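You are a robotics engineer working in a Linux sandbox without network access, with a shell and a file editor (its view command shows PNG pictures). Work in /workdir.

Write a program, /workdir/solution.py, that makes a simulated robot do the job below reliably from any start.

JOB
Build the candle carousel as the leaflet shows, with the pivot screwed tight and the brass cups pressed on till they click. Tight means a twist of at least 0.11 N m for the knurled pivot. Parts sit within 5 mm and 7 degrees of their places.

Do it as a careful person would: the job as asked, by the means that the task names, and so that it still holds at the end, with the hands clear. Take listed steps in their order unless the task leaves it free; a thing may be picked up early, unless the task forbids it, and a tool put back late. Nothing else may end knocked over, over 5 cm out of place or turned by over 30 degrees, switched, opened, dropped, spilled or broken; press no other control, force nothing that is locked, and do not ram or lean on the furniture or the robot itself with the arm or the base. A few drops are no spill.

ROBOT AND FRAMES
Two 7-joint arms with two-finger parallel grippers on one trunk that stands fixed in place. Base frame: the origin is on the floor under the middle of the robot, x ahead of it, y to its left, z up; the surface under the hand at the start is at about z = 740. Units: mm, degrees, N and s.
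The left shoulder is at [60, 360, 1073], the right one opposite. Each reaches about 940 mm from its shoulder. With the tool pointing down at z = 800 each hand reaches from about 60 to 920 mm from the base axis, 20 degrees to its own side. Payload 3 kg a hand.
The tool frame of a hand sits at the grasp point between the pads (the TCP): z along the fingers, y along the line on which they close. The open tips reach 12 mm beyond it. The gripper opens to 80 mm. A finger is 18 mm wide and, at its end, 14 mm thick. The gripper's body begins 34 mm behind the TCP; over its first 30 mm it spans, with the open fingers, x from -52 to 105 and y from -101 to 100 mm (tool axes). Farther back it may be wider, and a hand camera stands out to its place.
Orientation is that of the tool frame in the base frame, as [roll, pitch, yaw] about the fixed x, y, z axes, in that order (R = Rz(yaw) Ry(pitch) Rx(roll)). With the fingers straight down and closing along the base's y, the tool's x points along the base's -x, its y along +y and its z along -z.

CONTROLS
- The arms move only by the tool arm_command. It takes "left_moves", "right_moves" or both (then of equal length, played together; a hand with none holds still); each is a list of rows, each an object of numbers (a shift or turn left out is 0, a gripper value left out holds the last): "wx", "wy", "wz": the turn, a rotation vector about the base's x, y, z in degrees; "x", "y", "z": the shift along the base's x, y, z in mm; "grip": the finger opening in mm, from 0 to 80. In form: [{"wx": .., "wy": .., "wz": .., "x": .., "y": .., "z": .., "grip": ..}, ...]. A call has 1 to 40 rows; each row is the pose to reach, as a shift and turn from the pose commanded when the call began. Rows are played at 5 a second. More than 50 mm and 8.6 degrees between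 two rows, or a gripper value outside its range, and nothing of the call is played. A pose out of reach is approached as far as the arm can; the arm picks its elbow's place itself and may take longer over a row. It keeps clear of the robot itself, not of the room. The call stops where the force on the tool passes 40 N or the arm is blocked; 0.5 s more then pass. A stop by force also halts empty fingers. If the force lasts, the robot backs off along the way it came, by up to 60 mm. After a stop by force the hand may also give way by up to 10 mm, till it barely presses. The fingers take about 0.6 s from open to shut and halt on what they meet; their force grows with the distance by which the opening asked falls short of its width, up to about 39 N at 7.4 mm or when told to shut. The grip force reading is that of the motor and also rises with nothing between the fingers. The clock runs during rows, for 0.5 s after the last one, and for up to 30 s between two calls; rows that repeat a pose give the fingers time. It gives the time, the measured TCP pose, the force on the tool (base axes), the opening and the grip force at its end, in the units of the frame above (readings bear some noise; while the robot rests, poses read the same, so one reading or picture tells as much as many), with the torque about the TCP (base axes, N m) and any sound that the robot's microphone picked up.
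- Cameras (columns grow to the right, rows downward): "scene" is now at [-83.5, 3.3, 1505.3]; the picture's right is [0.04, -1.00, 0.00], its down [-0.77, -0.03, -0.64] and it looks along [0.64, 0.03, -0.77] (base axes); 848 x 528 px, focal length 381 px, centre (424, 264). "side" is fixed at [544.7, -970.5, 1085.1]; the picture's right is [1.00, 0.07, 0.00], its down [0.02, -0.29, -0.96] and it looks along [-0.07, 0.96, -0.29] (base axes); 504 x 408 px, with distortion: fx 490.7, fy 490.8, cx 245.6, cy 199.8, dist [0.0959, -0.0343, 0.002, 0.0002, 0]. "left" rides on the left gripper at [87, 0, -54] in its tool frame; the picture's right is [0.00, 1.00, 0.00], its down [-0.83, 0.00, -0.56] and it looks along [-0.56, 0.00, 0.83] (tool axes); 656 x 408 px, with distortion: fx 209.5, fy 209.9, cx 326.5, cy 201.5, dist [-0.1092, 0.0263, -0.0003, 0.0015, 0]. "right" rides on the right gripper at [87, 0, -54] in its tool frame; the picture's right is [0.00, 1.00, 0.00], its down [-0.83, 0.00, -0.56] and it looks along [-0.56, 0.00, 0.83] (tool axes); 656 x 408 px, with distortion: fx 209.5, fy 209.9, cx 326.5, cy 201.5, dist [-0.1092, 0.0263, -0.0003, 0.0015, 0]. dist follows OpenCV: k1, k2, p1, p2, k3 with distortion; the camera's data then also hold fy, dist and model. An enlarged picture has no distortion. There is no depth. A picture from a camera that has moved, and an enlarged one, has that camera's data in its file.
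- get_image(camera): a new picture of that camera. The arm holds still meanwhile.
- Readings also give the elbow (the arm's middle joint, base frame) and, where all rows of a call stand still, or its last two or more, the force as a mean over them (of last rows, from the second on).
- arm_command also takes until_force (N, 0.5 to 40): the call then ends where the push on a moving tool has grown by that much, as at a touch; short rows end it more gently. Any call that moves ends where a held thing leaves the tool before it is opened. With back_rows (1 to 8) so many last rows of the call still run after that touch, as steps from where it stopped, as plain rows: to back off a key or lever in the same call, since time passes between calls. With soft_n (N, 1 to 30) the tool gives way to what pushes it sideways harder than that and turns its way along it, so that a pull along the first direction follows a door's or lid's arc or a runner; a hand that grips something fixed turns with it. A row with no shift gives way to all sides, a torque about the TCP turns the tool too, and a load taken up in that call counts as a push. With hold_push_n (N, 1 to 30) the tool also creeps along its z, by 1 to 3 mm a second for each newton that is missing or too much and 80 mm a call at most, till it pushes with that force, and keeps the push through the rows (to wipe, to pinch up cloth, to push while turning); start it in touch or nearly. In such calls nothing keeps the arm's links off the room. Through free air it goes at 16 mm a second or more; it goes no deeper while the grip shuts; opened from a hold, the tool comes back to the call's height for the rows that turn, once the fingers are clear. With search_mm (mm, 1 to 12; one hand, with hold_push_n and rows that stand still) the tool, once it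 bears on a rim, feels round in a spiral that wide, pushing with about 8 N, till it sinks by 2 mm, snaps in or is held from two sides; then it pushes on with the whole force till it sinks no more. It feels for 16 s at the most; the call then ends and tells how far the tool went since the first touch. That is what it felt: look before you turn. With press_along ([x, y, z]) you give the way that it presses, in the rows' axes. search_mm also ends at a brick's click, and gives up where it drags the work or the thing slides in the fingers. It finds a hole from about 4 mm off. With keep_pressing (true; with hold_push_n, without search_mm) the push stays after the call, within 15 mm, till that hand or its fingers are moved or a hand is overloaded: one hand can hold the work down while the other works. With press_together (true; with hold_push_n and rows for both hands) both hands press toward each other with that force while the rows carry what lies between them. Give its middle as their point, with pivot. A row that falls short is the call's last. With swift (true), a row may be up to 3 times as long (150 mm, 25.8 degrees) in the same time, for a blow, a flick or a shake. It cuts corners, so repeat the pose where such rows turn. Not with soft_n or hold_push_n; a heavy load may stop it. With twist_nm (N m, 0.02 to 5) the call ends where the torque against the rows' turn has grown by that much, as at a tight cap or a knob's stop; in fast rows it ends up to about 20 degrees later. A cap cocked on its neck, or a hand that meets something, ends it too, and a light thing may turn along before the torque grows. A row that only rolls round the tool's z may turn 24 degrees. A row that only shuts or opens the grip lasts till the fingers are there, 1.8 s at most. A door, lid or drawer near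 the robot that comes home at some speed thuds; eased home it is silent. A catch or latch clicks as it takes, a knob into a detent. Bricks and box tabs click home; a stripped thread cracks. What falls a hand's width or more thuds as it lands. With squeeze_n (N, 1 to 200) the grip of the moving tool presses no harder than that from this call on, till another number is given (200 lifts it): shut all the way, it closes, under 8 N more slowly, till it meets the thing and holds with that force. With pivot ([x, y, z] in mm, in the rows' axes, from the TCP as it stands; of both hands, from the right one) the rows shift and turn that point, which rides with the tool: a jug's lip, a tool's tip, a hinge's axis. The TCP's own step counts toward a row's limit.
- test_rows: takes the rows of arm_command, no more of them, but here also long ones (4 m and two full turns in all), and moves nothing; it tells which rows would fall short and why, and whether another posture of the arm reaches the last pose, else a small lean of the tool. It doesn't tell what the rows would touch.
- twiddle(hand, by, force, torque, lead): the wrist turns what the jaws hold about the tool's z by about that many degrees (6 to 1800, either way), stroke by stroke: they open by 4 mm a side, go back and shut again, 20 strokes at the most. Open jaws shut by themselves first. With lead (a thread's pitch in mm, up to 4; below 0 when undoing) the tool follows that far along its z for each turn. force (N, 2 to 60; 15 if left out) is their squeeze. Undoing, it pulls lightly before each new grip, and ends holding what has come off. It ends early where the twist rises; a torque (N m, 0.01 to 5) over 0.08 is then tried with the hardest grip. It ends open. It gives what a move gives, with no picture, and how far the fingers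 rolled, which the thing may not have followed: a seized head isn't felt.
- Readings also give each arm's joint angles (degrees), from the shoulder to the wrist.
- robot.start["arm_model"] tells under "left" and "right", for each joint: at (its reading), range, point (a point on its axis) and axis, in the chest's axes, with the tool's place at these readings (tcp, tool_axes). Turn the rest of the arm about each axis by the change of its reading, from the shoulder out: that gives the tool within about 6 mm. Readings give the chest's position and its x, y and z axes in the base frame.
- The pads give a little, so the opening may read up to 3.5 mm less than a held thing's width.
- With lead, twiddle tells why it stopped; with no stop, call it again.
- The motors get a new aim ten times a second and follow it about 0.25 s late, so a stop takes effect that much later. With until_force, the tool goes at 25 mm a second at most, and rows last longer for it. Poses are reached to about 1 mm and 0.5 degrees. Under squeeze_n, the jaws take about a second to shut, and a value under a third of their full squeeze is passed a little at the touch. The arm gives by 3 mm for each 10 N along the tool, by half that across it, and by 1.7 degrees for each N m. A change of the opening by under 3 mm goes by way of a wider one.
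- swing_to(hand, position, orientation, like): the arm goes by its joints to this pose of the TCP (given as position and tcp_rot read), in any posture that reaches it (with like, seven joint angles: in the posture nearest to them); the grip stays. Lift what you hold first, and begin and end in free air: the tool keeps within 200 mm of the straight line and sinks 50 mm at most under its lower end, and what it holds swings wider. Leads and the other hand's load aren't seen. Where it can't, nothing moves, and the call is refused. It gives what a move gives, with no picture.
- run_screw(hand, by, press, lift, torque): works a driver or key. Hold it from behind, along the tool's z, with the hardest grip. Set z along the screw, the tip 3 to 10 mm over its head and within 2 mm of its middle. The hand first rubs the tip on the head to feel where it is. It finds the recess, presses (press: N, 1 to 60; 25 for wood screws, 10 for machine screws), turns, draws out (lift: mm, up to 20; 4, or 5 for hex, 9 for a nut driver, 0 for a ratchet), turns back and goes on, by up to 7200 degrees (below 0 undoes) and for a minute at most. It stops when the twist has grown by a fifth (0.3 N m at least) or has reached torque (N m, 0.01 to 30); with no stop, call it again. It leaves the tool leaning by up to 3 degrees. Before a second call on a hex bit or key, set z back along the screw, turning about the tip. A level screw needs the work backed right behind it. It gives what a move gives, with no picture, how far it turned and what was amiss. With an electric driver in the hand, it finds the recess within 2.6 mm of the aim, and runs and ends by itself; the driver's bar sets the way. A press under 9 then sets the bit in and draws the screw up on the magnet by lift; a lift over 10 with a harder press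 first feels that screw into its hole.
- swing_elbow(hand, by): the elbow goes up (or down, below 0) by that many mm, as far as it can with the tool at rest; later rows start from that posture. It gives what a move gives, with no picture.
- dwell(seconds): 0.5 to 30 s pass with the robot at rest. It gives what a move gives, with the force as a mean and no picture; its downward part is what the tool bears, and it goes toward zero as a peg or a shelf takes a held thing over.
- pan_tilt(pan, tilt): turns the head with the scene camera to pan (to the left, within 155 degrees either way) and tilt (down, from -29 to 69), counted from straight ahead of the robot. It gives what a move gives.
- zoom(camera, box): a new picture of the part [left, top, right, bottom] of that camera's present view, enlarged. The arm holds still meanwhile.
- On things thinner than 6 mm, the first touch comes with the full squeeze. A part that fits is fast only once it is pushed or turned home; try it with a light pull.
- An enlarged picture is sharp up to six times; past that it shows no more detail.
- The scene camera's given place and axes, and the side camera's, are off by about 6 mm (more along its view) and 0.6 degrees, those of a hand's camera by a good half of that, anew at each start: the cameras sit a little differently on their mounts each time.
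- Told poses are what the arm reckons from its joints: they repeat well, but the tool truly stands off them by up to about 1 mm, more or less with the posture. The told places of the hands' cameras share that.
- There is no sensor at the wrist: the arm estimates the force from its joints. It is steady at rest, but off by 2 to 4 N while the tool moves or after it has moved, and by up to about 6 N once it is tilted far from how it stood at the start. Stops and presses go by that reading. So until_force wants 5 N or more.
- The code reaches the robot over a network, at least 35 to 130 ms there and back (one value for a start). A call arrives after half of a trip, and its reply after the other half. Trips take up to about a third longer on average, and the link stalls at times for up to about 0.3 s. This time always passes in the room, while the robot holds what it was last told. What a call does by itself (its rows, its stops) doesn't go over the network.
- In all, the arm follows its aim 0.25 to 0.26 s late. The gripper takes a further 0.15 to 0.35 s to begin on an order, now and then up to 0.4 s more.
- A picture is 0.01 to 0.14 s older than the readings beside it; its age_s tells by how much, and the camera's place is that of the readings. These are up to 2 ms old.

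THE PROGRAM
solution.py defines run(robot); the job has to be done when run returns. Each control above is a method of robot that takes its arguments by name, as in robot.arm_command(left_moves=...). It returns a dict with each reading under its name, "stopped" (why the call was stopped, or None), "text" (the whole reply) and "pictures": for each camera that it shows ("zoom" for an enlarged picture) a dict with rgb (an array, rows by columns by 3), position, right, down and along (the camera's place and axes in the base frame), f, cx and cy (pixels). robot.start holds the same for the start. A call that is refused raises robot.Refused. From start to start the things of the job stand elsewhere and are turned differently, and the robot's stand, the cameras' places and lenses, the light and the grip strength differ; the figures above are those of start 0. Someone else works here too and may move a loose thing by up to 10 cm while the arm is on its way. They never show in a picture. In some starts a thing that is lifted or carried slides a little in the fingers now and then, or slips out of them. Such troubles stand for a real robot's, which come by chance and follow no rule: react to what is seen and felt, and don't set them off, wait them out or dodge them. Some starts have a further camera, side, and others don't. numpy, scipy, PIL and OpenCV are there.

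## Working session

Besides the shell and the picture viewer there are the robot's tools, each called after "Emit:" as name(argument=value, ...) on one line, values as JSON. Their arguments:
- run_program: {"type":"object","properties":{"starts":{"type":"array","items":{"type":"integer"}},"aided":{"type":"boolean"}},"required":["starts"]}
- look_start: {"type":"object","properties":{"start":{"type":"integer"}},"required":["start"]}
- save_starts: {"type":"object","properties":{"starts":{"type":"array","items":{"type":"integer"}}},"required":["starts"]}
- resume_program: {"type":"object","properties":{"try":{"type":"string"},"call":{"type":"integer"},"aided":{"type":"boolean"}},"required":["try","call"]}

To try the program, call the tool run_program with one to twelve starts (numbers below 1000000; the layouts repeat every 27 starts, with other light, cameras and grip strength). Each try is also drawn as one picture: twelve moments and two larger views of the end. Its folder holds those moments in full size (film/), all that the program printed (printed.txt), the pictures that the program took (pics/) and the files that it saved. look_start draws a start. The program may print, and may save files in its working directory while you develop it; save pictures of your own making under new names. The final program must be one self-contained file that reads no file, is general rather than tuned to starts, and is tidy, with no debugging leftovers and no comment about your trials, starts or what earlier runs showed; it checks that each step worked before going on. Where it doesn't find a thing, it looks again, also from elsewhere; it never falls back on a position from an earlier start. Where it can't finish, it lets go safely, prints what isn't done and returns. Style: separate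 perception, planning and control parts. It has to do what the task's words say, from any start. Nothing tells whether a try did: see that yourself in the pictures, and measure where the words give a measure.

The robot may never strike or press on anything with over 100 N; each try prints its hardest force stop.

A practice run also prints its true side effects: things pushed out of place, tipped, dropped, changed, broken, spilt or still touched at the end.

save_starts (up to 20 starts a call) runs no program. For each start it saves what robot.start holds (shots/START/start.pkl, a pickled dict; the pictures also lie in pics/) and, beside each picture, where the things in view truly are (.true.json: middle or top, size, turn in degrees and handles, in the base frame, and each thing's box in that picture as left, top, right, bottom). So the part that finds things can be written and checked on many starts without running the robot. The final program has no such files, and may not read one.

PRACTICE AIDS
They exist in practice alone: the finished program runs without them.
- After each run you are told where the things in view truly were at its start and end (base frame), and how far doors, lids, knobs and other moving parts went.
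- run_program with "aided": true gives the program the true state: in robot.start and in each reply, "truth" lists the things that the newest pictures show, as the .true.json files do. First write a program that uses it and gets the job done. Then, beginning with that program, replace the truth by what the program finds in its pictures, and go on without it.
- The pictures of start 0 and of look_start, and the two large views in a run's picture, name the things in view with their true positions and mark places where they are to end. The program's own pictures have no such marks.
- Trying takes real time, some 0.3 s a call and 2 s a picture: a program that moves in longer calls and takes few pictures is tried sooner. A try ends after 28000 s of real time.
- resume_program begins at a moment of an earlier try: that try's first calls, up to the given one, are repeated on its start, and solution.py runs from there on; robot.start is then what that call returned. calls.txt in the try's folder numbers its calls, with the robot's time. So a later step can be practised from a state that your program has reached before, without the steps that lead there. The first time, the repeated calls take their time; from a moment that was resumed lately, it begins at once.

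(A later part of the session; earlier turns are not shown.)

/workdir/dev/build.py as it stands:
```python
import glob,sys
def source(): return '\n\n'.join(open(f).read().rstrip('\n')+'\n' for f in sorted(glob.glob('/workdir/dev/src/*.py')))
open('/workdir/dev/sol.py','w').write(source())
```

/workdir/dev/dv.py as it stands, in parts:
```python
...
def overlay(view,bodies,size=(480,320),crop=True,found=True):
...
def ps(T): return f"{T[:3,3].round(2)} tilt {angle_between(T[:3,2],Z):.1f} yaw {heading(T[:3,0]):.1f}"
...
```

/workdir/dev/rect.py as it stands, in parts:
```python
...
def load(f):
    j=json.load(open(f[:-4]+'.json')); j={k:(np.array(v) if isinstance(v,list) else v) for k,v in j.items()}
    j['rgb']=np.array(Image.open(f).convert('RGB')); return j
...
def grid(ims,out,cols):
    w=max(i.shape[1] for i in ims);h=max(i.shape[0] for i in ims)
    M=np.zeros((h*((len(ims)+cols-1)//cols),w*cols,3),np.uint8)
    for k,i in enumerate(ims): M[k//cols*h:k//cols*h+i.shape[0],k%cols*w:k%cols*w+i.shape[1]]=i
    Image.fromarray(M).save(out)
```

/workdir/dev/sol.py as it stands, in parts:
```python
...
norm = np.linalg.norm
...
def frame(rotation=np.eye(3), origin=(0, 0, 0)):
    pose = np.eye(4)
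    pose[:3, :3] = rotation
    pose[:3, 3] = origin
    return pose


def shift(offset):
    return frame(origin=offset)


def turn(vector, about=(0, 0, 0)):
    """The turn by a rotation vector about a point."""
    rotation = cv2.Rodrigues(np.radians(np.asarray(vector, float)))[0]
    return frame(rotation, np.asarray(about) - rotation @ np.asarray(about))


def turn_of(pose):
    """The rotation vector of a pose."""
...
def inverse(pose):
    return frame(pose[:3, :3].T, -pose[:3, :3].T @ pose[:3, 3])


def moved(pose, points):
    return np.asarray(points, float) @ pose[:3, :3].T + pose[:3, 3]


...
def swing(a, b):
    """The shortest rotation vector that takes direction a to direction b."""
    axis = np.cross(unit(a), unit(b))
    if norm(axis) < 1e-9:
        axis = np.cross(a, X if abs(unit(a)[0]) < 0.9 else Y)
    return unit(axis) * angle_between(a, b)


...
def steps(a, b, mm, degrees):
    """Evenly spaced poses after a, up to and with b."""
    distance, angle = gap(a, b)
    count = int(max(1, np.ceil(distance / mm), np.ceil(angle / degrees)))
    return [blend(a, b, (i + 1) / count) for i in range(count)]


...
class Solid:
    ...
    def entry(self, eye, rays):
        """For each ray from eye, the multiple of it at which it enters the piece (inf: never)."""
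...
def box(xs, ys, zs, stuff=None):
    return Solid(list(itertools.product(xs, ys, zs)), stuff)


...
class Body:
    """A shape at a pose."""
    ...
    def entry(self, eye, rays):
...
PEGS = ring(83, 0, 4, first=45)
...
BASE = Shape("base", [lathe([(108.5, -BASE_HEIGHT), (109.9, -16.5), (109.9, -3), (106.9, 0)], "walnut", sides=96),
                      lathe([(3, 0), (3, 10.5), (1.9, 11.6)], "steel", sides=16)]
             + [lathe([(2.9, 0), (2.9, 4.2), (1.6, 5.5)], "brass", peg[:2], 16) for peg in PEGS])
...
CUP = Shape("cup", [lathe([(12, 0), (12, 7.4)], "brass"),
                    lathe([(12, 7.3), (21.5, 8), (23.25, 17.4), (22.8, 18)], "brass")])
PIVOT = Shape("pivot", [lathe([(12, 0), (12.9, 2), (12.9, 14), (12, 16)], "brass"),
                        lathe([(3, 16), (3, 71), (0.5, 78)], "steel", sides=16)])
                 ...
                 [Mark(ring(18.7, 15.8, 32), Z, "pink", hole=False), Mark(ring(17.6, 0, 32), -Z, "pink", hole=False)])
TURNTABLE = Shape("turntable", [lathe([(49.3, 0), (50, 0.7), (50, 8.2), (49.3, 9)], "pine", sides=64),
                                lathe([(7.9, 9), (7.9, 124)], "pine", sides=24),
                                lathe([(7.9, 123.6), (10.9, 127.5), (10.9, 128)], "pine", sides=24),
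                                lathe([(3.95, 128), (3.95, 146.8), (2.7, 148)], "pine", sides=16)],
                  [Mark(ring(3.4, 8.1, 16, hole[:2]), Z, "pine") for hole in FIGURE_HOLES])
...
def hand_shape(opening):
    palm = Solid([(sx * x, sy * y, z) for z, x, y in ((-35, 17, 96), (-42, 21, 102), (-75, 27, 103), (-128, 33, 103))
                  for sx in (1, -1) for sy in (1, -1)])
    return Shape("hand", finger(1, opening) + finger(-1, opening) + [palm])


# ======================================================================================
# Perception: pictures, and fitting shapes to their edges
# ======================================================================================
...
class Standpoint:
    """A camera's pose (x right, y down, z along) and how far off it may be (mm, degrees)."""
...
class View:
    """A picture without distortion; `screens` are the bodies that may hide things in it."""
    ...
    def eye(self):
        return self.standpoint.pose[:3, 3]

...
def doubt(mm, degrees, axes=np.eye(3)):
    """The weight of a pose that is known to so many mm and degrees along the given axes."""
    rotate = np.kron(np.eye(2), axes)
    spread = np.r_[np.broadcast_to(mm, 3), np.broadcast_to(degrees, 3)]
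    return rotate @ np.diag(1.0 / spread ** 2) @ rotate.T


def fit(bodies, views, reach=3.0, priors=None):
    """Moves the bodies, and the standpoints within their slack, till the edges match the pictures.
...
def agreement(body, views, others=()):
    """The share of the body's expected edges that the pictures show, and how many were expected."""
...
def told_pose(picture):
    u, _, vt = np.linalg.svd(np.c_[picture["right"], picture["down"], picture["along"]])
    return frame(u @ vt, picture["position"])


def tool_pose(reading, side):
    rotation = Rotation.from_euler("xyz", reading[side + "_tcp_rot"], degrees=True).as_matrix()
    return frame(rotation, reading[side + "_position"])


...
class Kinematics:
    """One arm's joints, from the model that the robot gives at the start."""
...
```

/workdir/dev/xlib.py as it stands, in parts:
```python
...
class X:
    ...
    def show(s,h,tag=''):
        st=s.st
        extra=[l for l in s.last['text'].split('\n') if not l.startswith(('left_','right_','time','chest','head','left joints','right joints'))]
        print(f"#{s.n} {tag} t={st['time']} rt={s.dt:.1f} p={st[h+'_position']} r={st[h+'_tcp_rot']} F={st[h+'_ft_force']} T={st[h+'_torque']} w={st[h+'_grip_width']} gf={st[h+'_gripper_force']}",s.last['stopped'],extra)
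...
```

```bash
cd /workdir/dev && cat > src/g_ctrl.py <<'E'
# ======================================================================================
# Control: the arms and the cameras
# ======================================================================================

SIDES = "left", "right"
ROW_SECONDS = 0.2


class Arm:
    """One arm: its readings, the pose that it was last told, and its moves."""

    def __init__(self, rig, side):
        self.rig, self.side = rig, side
        reading = rig.reading
        chest = frame(np.array(reading["chest axes"]).T, reading["chest position"])
        self.kinematics = Kinematics(reading["arm_model"][side], chest)
        self.aim = self.pose

    @property
    def pose(self):
        return tool_pose(self.rig.reading, self.side)

    @property
    def opening(self):
        return self.rig.reading[self.side + "_grip_width"]

    @property
    def force(self):
        return np.array(self.rig.reading[self.side + "_ft_force"])

    @property
    def joints(self):
        return np.array(self.rig.reading[self.side + "_joint angles"])

    def rows(self, poses, grip=None):
        rows = []
        for pose in poses:
            values = np.r_[pose[:3, 3] - self.aim[:3, 3], turn_of(pose @ inverse(self.aim))]
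            rows.append(dict(zip(("x", "y", "z", "wx", "wy", "wz"), values.round(3).tolist())))
            if grip is not None:
                rows[-1]["grip"] = float(np.clip(grip, 0, 80))
        return {self.side + "_moves": rows}

    def play(self, poses, grip=None, **options):
        """Plays one row for each pose and returns the last reply."""
        for first in range(0, len(poses), 40):
            part = poses[first:first + 40]
            reply = self.rig.call("arm_command", **self.rows(part, grip), **options)
            if reply["stopped"] or "out of reach" in reply["text"] or "hold_push_n" in options:
                self.aim = self.pose
                break
            self.aim = part[-1]
        return reply

    def glide(self, pose, speed=200, rest=0, **options):
        """Goes straight to a pose at so many mm a second, and stays there for `rest` rows."""
        degrees = min(8.0, 1 + speed / 15)
        return self.play(steps(self.aim, pose, speed * ROW_SECONDS, degrees) + [pose] * rest, **options)

    def grip(self, opening, **options):
        return self.play([self.aim], opening, **options)


class Rig:
    """The robot with its two arms and its cameras."""

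    def __init__(self, robot):
        self.robot = robot
        self.reading = {key: value for key, value in robot.start.items() if key != "pictures"}
        self.arms = {side: Arm(self, side) for side in SIDES}
        self.lenses = {name: robot.start["pictures"][name] for name in ("scene", *SIDES)}
        self.mounts = {side: inverse(arm.pose) @ told_pose(self.lenses[side]) for side, arm in self.arms.items()}
        self.corrections = {name: np.eye(4) for name in self.lenses}
        self.balances = {name: np.ones(3) for name in self.lenses}

    def call(self, name, **arguments):
        reply = getattr(self.robot, name)(**arguments)
        self.reading.update({key: value for key, value in reply.items() if key in self.reading})
        return reply

    def camera_pose(self, name):
        told = self.arms[name].pose @ self.mounts[name] if name in SIDES else told_pose(self.lenses[name])
        return told @ self.corrections[name]

    def look(self, name, points, slack=(0.01, 0.001), screens=()):
        """An enlarged view that holds the points, or None if the camera doesn't face them."""
        lens = self.lenses[name]
        q = moved(inverse(self.camera_pose(name)), points)
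        q = q[q[:, 2] > 0.4 * norm(q, axis=1)]
        if not len(q):
            return None
        matrix = np.array([[lens["f"], 0, lens["cx"]], [0, lens.get("fy", lens["f"]), lens["cy"]], [0, 0, 1]])
        distortion = np.array(lens.get("dist", np.zeros(5)), float)
        pixels = cv2.projectPoints(q, np.zeros(3), np.zeros(3), matrix, distortion)[0][:, 0]
        size = np.array(lens["rgb"].shape[1::-1])
        low, high = np.clip(pixels.min(0), 0, size), np.clip(pixels.max(0), 0, size)
        if (high - low).min() < 1:
            return None
        half = np.minimum(np.maximum((high - low) / 2 + 5, size / 12), size / 2)
        middle = np.clip((low + high) / 2, half, size - half)
        picture = self.call("zoom", camera=name, box=np.r_[middle - half, middle + half].round(1).tolist())["pictures"]["zoom"]
        hands = [Body(hand_shape(round(arm.opening)), arm.pose) for arm in self.arms.values()]
        standpoint = Standpoint(told_pose(picture) @ self.corrections[name], slack)
        return View(picture, standpoint, self.balances[name], [*hands, *screens])

    def calibrate_hand(self, side):
        """Finds where the hand's camera truly sits, from how it sees its own fingers."""
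        arm = self.arms[side]
        hand = Body(hand_shape(arm.opening), arm.pose)
        views = [self.look(side, moved(arm.pose, box((-20, 20), ys, (-36, 20)).points))
                 for ys in ((-75, 75), (-75, -30), (30, 75))]
        standpoint = Standpoint(views[0].standpoint.pose, (5, 0.4))
        before = standpoint.pose
        hand.pose = before @ inverse(self.mounts[side] @ self.corrections[side])
        for view in views:
            view.standpoint, view.screens = standpoint, []
        tries = []
        for offset in [(0, 0, 0), *itertools.product((-3.5, 3.5), (-3.5, 3.5), (-6, 6))]:
            standpoint.pose = before @ shift(offset)
            fit([hand], views[:1], 5, [doubt(0.01, 0.001)])
            tries.append((agreement(hand, views[:1])[0], standpoint.pose))
        standpoint.pose = max(tries, key=lambda entry: entry[0])[1]
        fit([hand], views, 1, [doubt(0.01, 0.001)])
        self.corrections[side] = self.corrections[side] @ inverse(before) @ standpoint.pose
        return agreement(hand, views)[0]
E
python3 build.py; cat > ex.py <<'E'
from dv import *
from PIL import Image
DOWN=frame(np.diag([-1.,1,-1]))
def TP(p,yaw=0,pitch=0): return shift(p)@turn(yaw*Z)@turn(pitch*Y)@DOWN
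class XRig(Rig):
    n=0
    def call(self,name,**a):
        r=Rig.call(self,name,**a); self.n+=1
        if name not in('zoom','test_rows'):
            h=a.get('hand') or ('left' if 'left_moves' in a else 'right' if 'right_moves' in a else self.h); self.h=h
            ex=[l for l in r['text'].split('\n') if not l.startswith(('left_','right_','time','chest','head','left joints','right joints','stops so'))]
            o={k:v for k,v in a.items() if 'moves' not in k}
            if ex or o or self.loud: print(f"#{self.n} {r['time']} {name[:3]} {o or ''} {np.array(r[h+'_position'])} F{np.array(r[h+'_ft_force'])} Tz{r[h+'_torque'][2]} w{r[h+'_grip_width']}",' | '.join(ex).replace('(the readings are from after the stop); the commanded pose is now the measured one',''))
        return r
    loud=False
    def truth(self,name): return [(t['centre'],t['yaw'],t['tilt']) for t in self.reading['truth'] if t['name'].endswith(name)]
    def tb(self,name,shape): return [Body(shape,shift(c)@turn(y*Z)@shift(-shape.centre)) for c,y,t in self.truth(name)]
    def setup(self):
        self.ims=[]
        if self.reading['time']>1:
            self.mounts,self.corrections,self.base=pickle.load(open('/tmp/excal.pkl','rb')); return
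        for s in SIDES: print(s,self.calibrate_hand(s),self.corrections[s][:3,3],turn_of(self.corrections[s]))
        self.park('left');self.park('right')
        self.base=Body(BASE,shift([583,40,767])); tt=self.tb('turntable',TURNTABLE)[0]
        v=self.look('scene',np.vstack([self.base.points,tt.points]),(8,.6)); T=v.standpoint.pose
        fit([self.base,tt],[v],14,[doubt(.01,.01),doubt(.5,.5)]); self.corrections['scene']=inverse(T)@v.standpoint.pose
        pickle.dump((self.mounts,self.corrections,self.base),open('/tmp/excal.pkl','wb'))
    def park(self,s):
        a=self.arms[s]; a.glide(frame(a.aim[:3,:3],[*a.aim[:2,3],1080])); a.glide(TP([380,380 if s=='left' else -380,1100]),rest=2)
    def see(self,cams,bodies,reach=3,priors=None,pts=None,scr=()):
        pts=np.vstack([b.points for b in bodies]) if pts is None else pts
        vs=[self.look(c,pts,(.01,.001) if i==0 else (1.5,.1),scr) for i,c in enumerate(cams)]; vs=[v for v in vs if v]
        C=fit(bodies,vs,reach,priors)
        print('  see',[(b.shape.name,ps(b.pose),[f'{a:.2f}/{n}' for v in vs for a,n in [agreement(b,[v],bodies)]]) for b in bodies],np.sqrt(np.diag(C))[:6])
        self.ims+= [overlay(v,bodies,crop=False) for v in vs]; grid(self.ims[-16:],'dbg.png',4)
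    def pick(self,s,b,G,op,back=45,squeeze=200):
        a=self.arms[s]; T=G(b); z=max(a.aim[2,3],950)
        a.glide(frame(a.aim[:3,:3],[*a.aim[:2,3],z]),grip=op); a.glide(frame(T[:3,:3],[*T[:2,3],z])); a.glide(shift(back*Z)@T,rest=4)
        self.see([s],[b],4,[doubt([5,5,1],[3,3,10])]); T=G(b)
        a.glide(T,50,rest=2); a.grip(0,squeeze_n=squeeze); a.held=inverse(a.pose)@b.pose
        a.glide(shift(50*Z)@T,60,rest=3); b.pose=a.pose@a.held; self.see([s],[b],2,[doubt(2,4)]); a.held=inverse(a.pose)@b.pose
    def carry(self,s,b,goal,z):
        a=self.arms[s]; T=goal@inverse(a.held)
        a.glide(frame(a.aim[:3,:3],[*a.aim[:2,3],z])); a.glide(frame(T[:3,:3],[*T[:2,3],z])); a.glide(shift(10*Z)@T,100); a.glide(T,25,rest=4); b.pose=a.pose@a.held
    def upright(self,b,p,yaw=0): return shift(p)@turn(yaw*Z)@turn(swing(b.pose[:3,2],Z))@frame(b.pose[:3,:3])
def mk(robot):
    if 'arm_model' not in robot.start or not robot.start.get('pictures'):
        s=pickle.load(open('/workdir/shots/0/start.pkl','rb')); robot.start.setdefault('arm_model',s['arm_model']); robot.start['pictures']=s['pictures']
    r=XRig(robot); r.setup(); return r
E
cat > ../solution.py <<'E'
import sys; sys.path.insert(0,'/workdir/dev')
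from ex import *
def run(robot):
    r=mk(robot); a=r.arms['right']; base=r.base
    cup=Body(CUP,shift([582,-191,749]))
    r.pick('right',cup,lambda b:TP(b.pose[:3,3]+19*Z,90),58)
    peg=PEGS[2]
    r.carry('right',cup,r.upright(cup,moved(base.pose,peg)+25*Z,-90),880)
    r.see(['right','scene'],[cup,base],2,[doubt(1,2),doubt(1.5,.2)]); a.held=inverse(a.pose)@cup.pose
    T=r.upright(cup,moved(base.pose,peg))@inverse(a.held); print('goal',T[:3,3])
    a.glide(shift(7*Z)@T,30,rest=3); r.loud=True
    for z in(5,3,1,-1,-3,-5,-7,-9): a.glide(shift(z*Z)@T,5,rest=1)
    a.glide(shift(1.5*Z)@T,10,rest=1); a.glide(T,10); a.grip(58); r.loud=False; a.glide(shift(60*Z)@T,100,rest=3); cup.pose=T@a.held
    r.see(['right'],[cup,base],2,[doubt(2,4),doubt(1.5,.2)])
    r.park('right')
    a=r.arms['left']; pv=r.tb('pivot',PIVOT)[0]
    r.pick('left',pv,lambda b:TP(b.pose[:3,3]+52*Z,0),30)
    r.carry('left',pv,r.upright(pv,base.pose[:3,3]+30*Z),900)
    r.see(['left','scene'],[pv,base],2,[doubt(1,2),doubt(1.5,.2)],scr=[cup]); a.held=inverse(a.pose)@pv.pose; print(a.held)
    T=r.upright(pv,base.pose[:3,3])@inverse(a.held); print('goal',T[:3,3])
    a.glide(shift(14*Z)@T,30,rest=3); r.loud=True
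    for z in(12,10,8,7): a.glide(shift(z*Z)@T,5,rest=1)
    for k in range(3):
        r.call('twiddle',hand='left',by=720,force=30,torque=0.14,lead=1.0); print(r.truth('pivot'))
E
```

```text
(no output)
```

Emit:
run_program(starts=[0], aided=true)

```text
start 0: the program ran to its end; ended at 232 s after 63 calls; force stops 0; side effects: none; picture: runs/009_start0/film.png
truly, at the start (base frame, mm): carousel turntable middle [629.0, 271.0, 823.0], turned 89.0 degrees; wooden cactus figure middle [718.0, -319.0, 766.0], turned 122.0 degrees; wooden cactus figure middle [537.0, -305.0, 775.0], turned -7.0 degrees; wooden cactus figure middle [658.0, -150.0, 783.0], turned 128.0 degrees; round pink tealight middle [450.0, -197.0, 757.0], turned -55.0 degrees; round pink tealight middle [680.0, -377.0, 757.0], turned 76.0 degrees; round pink tealight middle [568.0, -262.0, 757.0], turned -89.0 degrees; round pink tealight middle [587.0, -354.0, 757.0], turned -26.0 degrees; vane hub middle [518.0, 240.0, 757.0], turned -90.0 degrees; pink vane middle [418.0, 392.0, 771.0], turned 90.0 degrees; pink vane middle [470.0, 392.0, 771.0], turned 90.0 degrees; pink vane middle [522.0, 392.0, 771.0], turned 90.0 degrees; pink vane middle [574.0, 392.0, 771.0], turned 90.0 degrees; pink vane middle [626.0, 392.0, 771.0], turned 90.0 degrees; pink vane middle [739.0, 360.0, 747.0], turned -109.0 degrees; knurled pivot middle [454.0, 291.0, 788.0], turned 131.0 degrees
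truly, at the end (base frame, mm): carousel turntable middle [629.0, 271.0, 823.0], turned 89.0 degrees; wooden cactus figure middle [718.0, -319.0, 766.0], turned 122.0 degrees; wooden cactus figure middle [537.0, -305.0, 775.0], turned -7.0 degrees; wooden cactus figure middle [658.0, -150.0, 783.0], turned 128.0 degrees; round pink tealight middle [450.0, -197.0, 757.0], turned -55.0 degrees; round pink tealight middle [680.0, -377.0, 757.0], turned 76.0 degrees; round pink tealight middle [568.0, -262.0, 757.0], turned -89.0 degrees; round pink tealight middle [587.0, -354.0, 757.0], turned -26.0 degrees; vane hub middle [518.0, 240.0, 757.0], turned -90.0 degrees; pink vane middle [418.0, 392.0, 771.0], turned 90.0 degrees; pink vane middle [470.0, 392.0, 771.0], turned 90.0 degrees; pink vane middle [522.0, 392.0, 771.0], turned 90.0 degrees; pink vane middle [574.0, 392.0, 771.0], turned 90.0 degrees; pink vane middle [626.0, 392.0, 771.0], turned 90.0 degrees; pink vane middle [739.0, 360.0, 746.0], turned -108.0 degrees; knurled pivot middle [581.0, 42.0, 806.0], turned -114.0 degrees
.32 -18.73 786.71]
#27 32.8 arm  [525.6 -18.8 791.6] F[1.  0.5 0.1] Tz-0.03 w45.4 
#28 34.0 arm  [525.5 -18.7 790.2] F[1.  0.4 0.1] Tz-0.07 w45.4 
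#29 35.2 arm  [525.7 -18.8 789.6] F[-0.3  0.1  5.1] Tz-0.07 w45.4 
#30 36.4 arm  [525.9 -18.6 789.6] F[-1.9 -1.2  9.4] Tz-0.09 w45.4 
#31 37.6 arm  [526.2 -18.4 789.5] F[-0.3 -1.6 13.2] Tz-0.1 w45.4 
#32 38.8 arm  [527.  -18.8 784.1] F[4.6 0.5 5.6] Tz0.01 w45.4 
#33 40.0 arm  [528.  -18.5 783.5] F[5.  0.5 8.3] Tz0.03 w45.4 heard: snap
#34 41.3 arm  [528.1 -18.4 783.4] F[ 4.7 -1.  10.9] Tz0.04 w45.1 
#35 43.3 arm  [525.3 -19.5 787. ] F[-0.3 -1.6 -3.3] Tz-0.03 w45.1 
#36 44.1 arm  [525.1 -18.9 786.2] F[-0.1 -1.  -2.6] Tz-0.03 w45.1 
#37 45.6 arm  [525.3 -19.1 787. ] F[0.4 0.2 0.5] Tz0.04 w58.3 
  see [('cup', '[521.93 -19.58 766.1 ] tilt 2.9 yaw -84.8', ['0.64/170']), ('base', '[581.14  39.89 767.2 ] tilt 0.3 yaw 0.0', ['0.55/209'])] [0.35 0.12 0.39 0.62 0.8  1.88]
  see [('pivot', '[454.37 291.07 748.92] tilt 0.9 yaw 132.3', ['0.77/237'])] [0.38 0.08 0.54 0.13 0.43 4.26]
#47 62.7 arm {'squeeze_n': 200} [454.6 290.8 800.7] F[ 0.8 -1.5  0.1] Tz-0.01 w5.5 
  see [('pivot', '[453.47 290.6  799.21] tilt 2.1 yaw 132.7', ['0.74/189'])] [0.31 0.08 0.31 0.15 0.95 3.26]
  see [('pivot', '[582.13  40.12 797.29] tilt 0.2 yaw 133.1', ['0.85/158', '0.28/143']), ('base', '[579.87  38.72 767.27] tilt 0.0 yaw 0.1', ['0.99/207', '0.92/208'])] [0.32 0.1  0.35 0.11 1.12 1.86]
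[[ 0.68  0.73 -0.04  0.26]
 [ 0.73 -0.68 -0.    0.02]
 [-0.03 -0.03 -1.   51.44]
 [ 0.    0.    0.    1.  ]]
goal [578.16  38.73 818.68]
#57 76.9 arm  [578.1  38.8 830.7] F[ 0.7 -0.4 -0.2] Tz0.09 w5.5 
#58 78.1 arm  [578.   38.8 828.7] F[ 1.4 -0.5 -0.7] Tz0.08 w5.5 
#59 79.3 arm  [578.1  38.9 827.1] F[ 0.3 -0.2 -2.5] Tz0.05 w5.5 
#60 80.3 arm  [578.2  38.8 825.7] F[ 1.3 -2.6 -1.3] Tz0.05 w5.5 
#61 140.2 twi {'hand': 'left', 'by': 720, 'force': 30, 'torque': 0.14, 'lead': 1.0} [578.7  40.  824.6] F[ 0.6 -1.3 -0.8] Tz0.02 w12.5 fingers rolled: 596.0 | strokes: 9
[([579.0, 40.0, 809.0], 151.0, 0)]
#62 190.9 twi {'hand': 'left', 'by': 720, 'force': 30, 'torque': 0.14, 'lead': 1.0} [579.6  40.5 822.8] F[ 1.9 -0.9 -2. ] Tz-0.04 w12.7 fingers rolled: 720.0 | strokes: 5
[([580.0, 41.0, 807.0], 139.0, 0)]
#63 232.3 twi {'hand': 'left', 'by': 720, 'force': 30, 'torque': 0.14, 'lead': 1.0} [580.1  42.  823. ] F[ 0.3 -0.1 -2.8] Tz0.12 w12.2 fingers rolled: 281.0 | strokes: 4 | stopped: the twist at the wrist rose to the torque asked for
[([581.0, 42.0, 806.0], -114.0, 0)]
```

```bash
cd /workdir; ls; ls dev dev/src runs; wc -l dev/src/*.py; cat dev/src/a_geom.py
```

```text
dev
pics
runs
shots
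solution.py
start0
v
dev:
__pycache__
build.py
cal.pkl
dv.py
ex.py
m.py
rect.py
sol.py
src
t1.py
t2.py
t3.py
t4.py
t5.py
xlib.py

dev/src:
a_geom.py
b_kit.py
c_vision.py
e_kin.py
g_ctrl.py

runs:
003_start3
004_start0
005_start0
006_start0
007_start10
007_start11
007_start23
008_start0
009_start0
  191 dev/src/a_geom.py
   73 dev/src/b_kit.py
  227 dev/src/c_vision.py
   27 dev/src/e_kin.py
  125 dev/src/g_ctrl.py
  643 total
"""Builds the candle carousel with two arms.

Parts of this file: geometry, the kit's shapes, perception, planning, control and the job.
Lengths are in mm and angles in degrees; a pose is a 4 x 4 matrix in the base frame.
"""
import functools
import itertools
from dataclasses import dataclass, field

import cv2
import numpy as np
from scipy.spatial import ConvexHull
from scipy.spatial.transform import Rotation

# ======================================================================================
# Geometry
# ======================================================================================

X, Y, Z = np.eye(3)
norm = np.linalg.norm


def unit(v):
    return np.asarray(v, float) / max(norm(v), 1e-12)


def frame(rotation=np.eye(3), origin=(0, 0, 0)):
    pose = np.eye(4)
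    pose[:3, :3] = rotation
    pose[:3, 3] = origin
    return pose


def shift(offset):
    return frame(origin=offset)


def turn(vector, about=(0, 0, 0)):
    """The turn by a rotation vector about a point."""
    rotation = cv2.Rodrigues(np.radians(np.asarray(vector, float)))[0]
    return frame(rotation, np.asarray(about) - rotation @ np.asarray(about))


def turn_of(pose):
    """The rotation vector of a pose."""
    r = pose[:3, :3]
    axis = np.array([r[2, 1] - r[1, 2], r[0, 2] - r[2, 0], r[1, 0] - r[0, 1]]) / 2
    cosine = (np.trace(r) - 1) / 2
    if cosine < -0.99:
        return Rotation.from_matrix(r).as_rotvec(degrees=True)
    return unit(axis) * np.degrees(np.arctan2(norm(axis), cosine))


def inverse(pose):
    return frame(pose[:3, :3].T, -pose[:3, :3].T @ pose[:3, 3])


def moved(pose, points):
    return np.asarray(points, float) @ pose[:3, :3].T + pose[:3, 3]


def angle_between(a, b):
    return float(np.degrees(np.arccos(np.clip(unit(a) @ unit(b), -1, 1))))


def swing(a, b):
    """The shortest rotation vector that takes direction a to direction b."""
    axis = np.cross(unit(a), unit(b))
    if norm(axis) < 1e-9:
        axis = np.cross(a, X if abs(unit(a)[0]) < 0.9 else Y)
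    return unit(axis) * angle_between(a, b)


def heading(v):
    return float(np.degrees(np.arctan2(v[1], v[0])))


def wrap(angle, period=360):
    return (angle + period / 2) % period - period / 2


def gap(a, b):
    """The distance and the angle between two poses."""
    return norm(a[:3, 3] - b[:3, 3]), norm(turn_of(b @ inverse(a)))


def blend(a, b, share):
    rotation = turn(share * turn_of(b @ inverse(a)))[:3, :3] @ a[:3, :3]
    return frame(rotation, a[:3, 3] + share * (b[:3, 3] - a[:3, 3]))


def steps(a, b, mm, degrees):
    """Evenly spaced poses after a, up to and with b."""
    distance, angle = gap(a, b)
    count = int(max(1, np.ceil(distance / mm), np.ceil(angle / degrees)))
    return [blend(a, b, (i + 1) / count) for i in range(count)]


def ring(radius, z, count=32, centre=(0, 0), first=0.0):
    a = np.radians(first + np.arange(count) * 360 / count)
    return np.c_[centre[0] + radius * np.cos(a), centre[1] + radius * np.sin(a), np.full(count, z)]


class Solid:
    """A convex piece of one material."""

    def __init__(self, points, stuff=None):
        hull = ConvexHull(np.asarray(points, float))
        self.points, self.stuff = hull.points, stuff
        self.planes, face = np.unique(hull.equations.round(5) + 0.0, axis=0, return_inverse=True)
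        face = face.ravel()
        self.edges = np.array([(corners[k - 1], corners[k - 2], face[i], face[others[k]])
                               for i, (corners, others) in enumerate(zip(hull.simplices, hull.neighbors))
                               for k in range(3) if face[i] < face[others[k]]])
        self.centre = self.points.mean(0)
        self.radius = norm(self.points - self.centre, axis=1).max()

    def outline(self, eye):
        """Both ends of each edge that bounds the piece as seen from eye."""
        facing = self.planes[:, :3] @ eye + self.planes[:, 3] > 0
        edges = self.edges[facing[self.edges[:, 2]] != facing[self.edges[:, 3]]]
        return self.points[edges[:, 0]], self.points[edges[:, 1]]

    def entry(self, eye, rays):
        """For each ray from eye, the multiple of it at which it enters the piece (inf: never)."""
        result = np.full(len(rays), np.inf)
        offset = self.centre - eye
        near = offset @ offset - (rays @ offset) ** 2 / (rays * rays).sum(1) < self.radius ** 2
        if near.any():
            slope = rays[near] @ self.planes[:, :3].T + 1e-12
            at = -(self.planes[:, :3] @ eye + self.planes[:, 3]) / slope
            enter = np.where(slope < 0, at, 0).max(1)
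            leave = np.where(slope > 0, at, np.inf).min(1)
            result[near] = np.where(enter < leave, enter, np.inf)
        return result

    def distance(self, points):
        """A lower bound of each point's distance from the piece, below zero inside it."""
        return (points @ self.planes[:, :3].T + self.planes[:, 3]).max(1)


def box(xs, ys, zs, stuff=None):
    return Solid(list(itertools.product(xs, ys, zs)), stuff)


def lathe(profile, stuff=None, centre=(0, 0), sides=32):
    """A turned piece from (radius, z) pairs."""
    grow = 1 + (np.pi / sides) ** 2 / 3
    return Solid(np.vstack([ring(r * grow, z, sides, centre) for r, z in profile]), stuff)


@dataclass(eq=False)
class Mark:
    """A closed line on a flat face: the rim of a hole in `stuff`, or of a patch of it."""
    points: np.ndarray
    normal: np.ndarray
    stuff: str
    hole: bool = True


class Shape:
    """A rigid thing made of convex pieces."""

    def __init__(self, name, solids, marks=()):
        self.name, self.solids, self.marks = name, solids, marks
        self.points = np.vstack([s.points for s in solids])
        self.centre = (self.points.min(0) + self.points.max(0)) / 2
        self.radius = norm(self.points - self.centre, axis=1).max()


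@dataclass(eq=False)
class Body:
    """A shape at a pose."""
    shape: Shape
    pose: np.ndarray

    @property
    def centre(self):
        return moved(self.pose, self.shape.centre)

    @property
    def points(self):
        return moved(self.pose, self.shape.points)

    def entry(self, eye, rays):
        back = inverse(self.pose)
        eye, rays = moved(back, eye), rays @ back[:3, :3].T
        offset = self.shape.centre - eye
        if not (offset @ offset - (rays @ offset) ** 2 / (rays * rays).sum(1) < self.shape.radius ** 2).any():
            return np.full(len(rays), np.inf)
        return np.min([solid.entry(eye, rays) for solid in self.shape.solids], axis=0)
```

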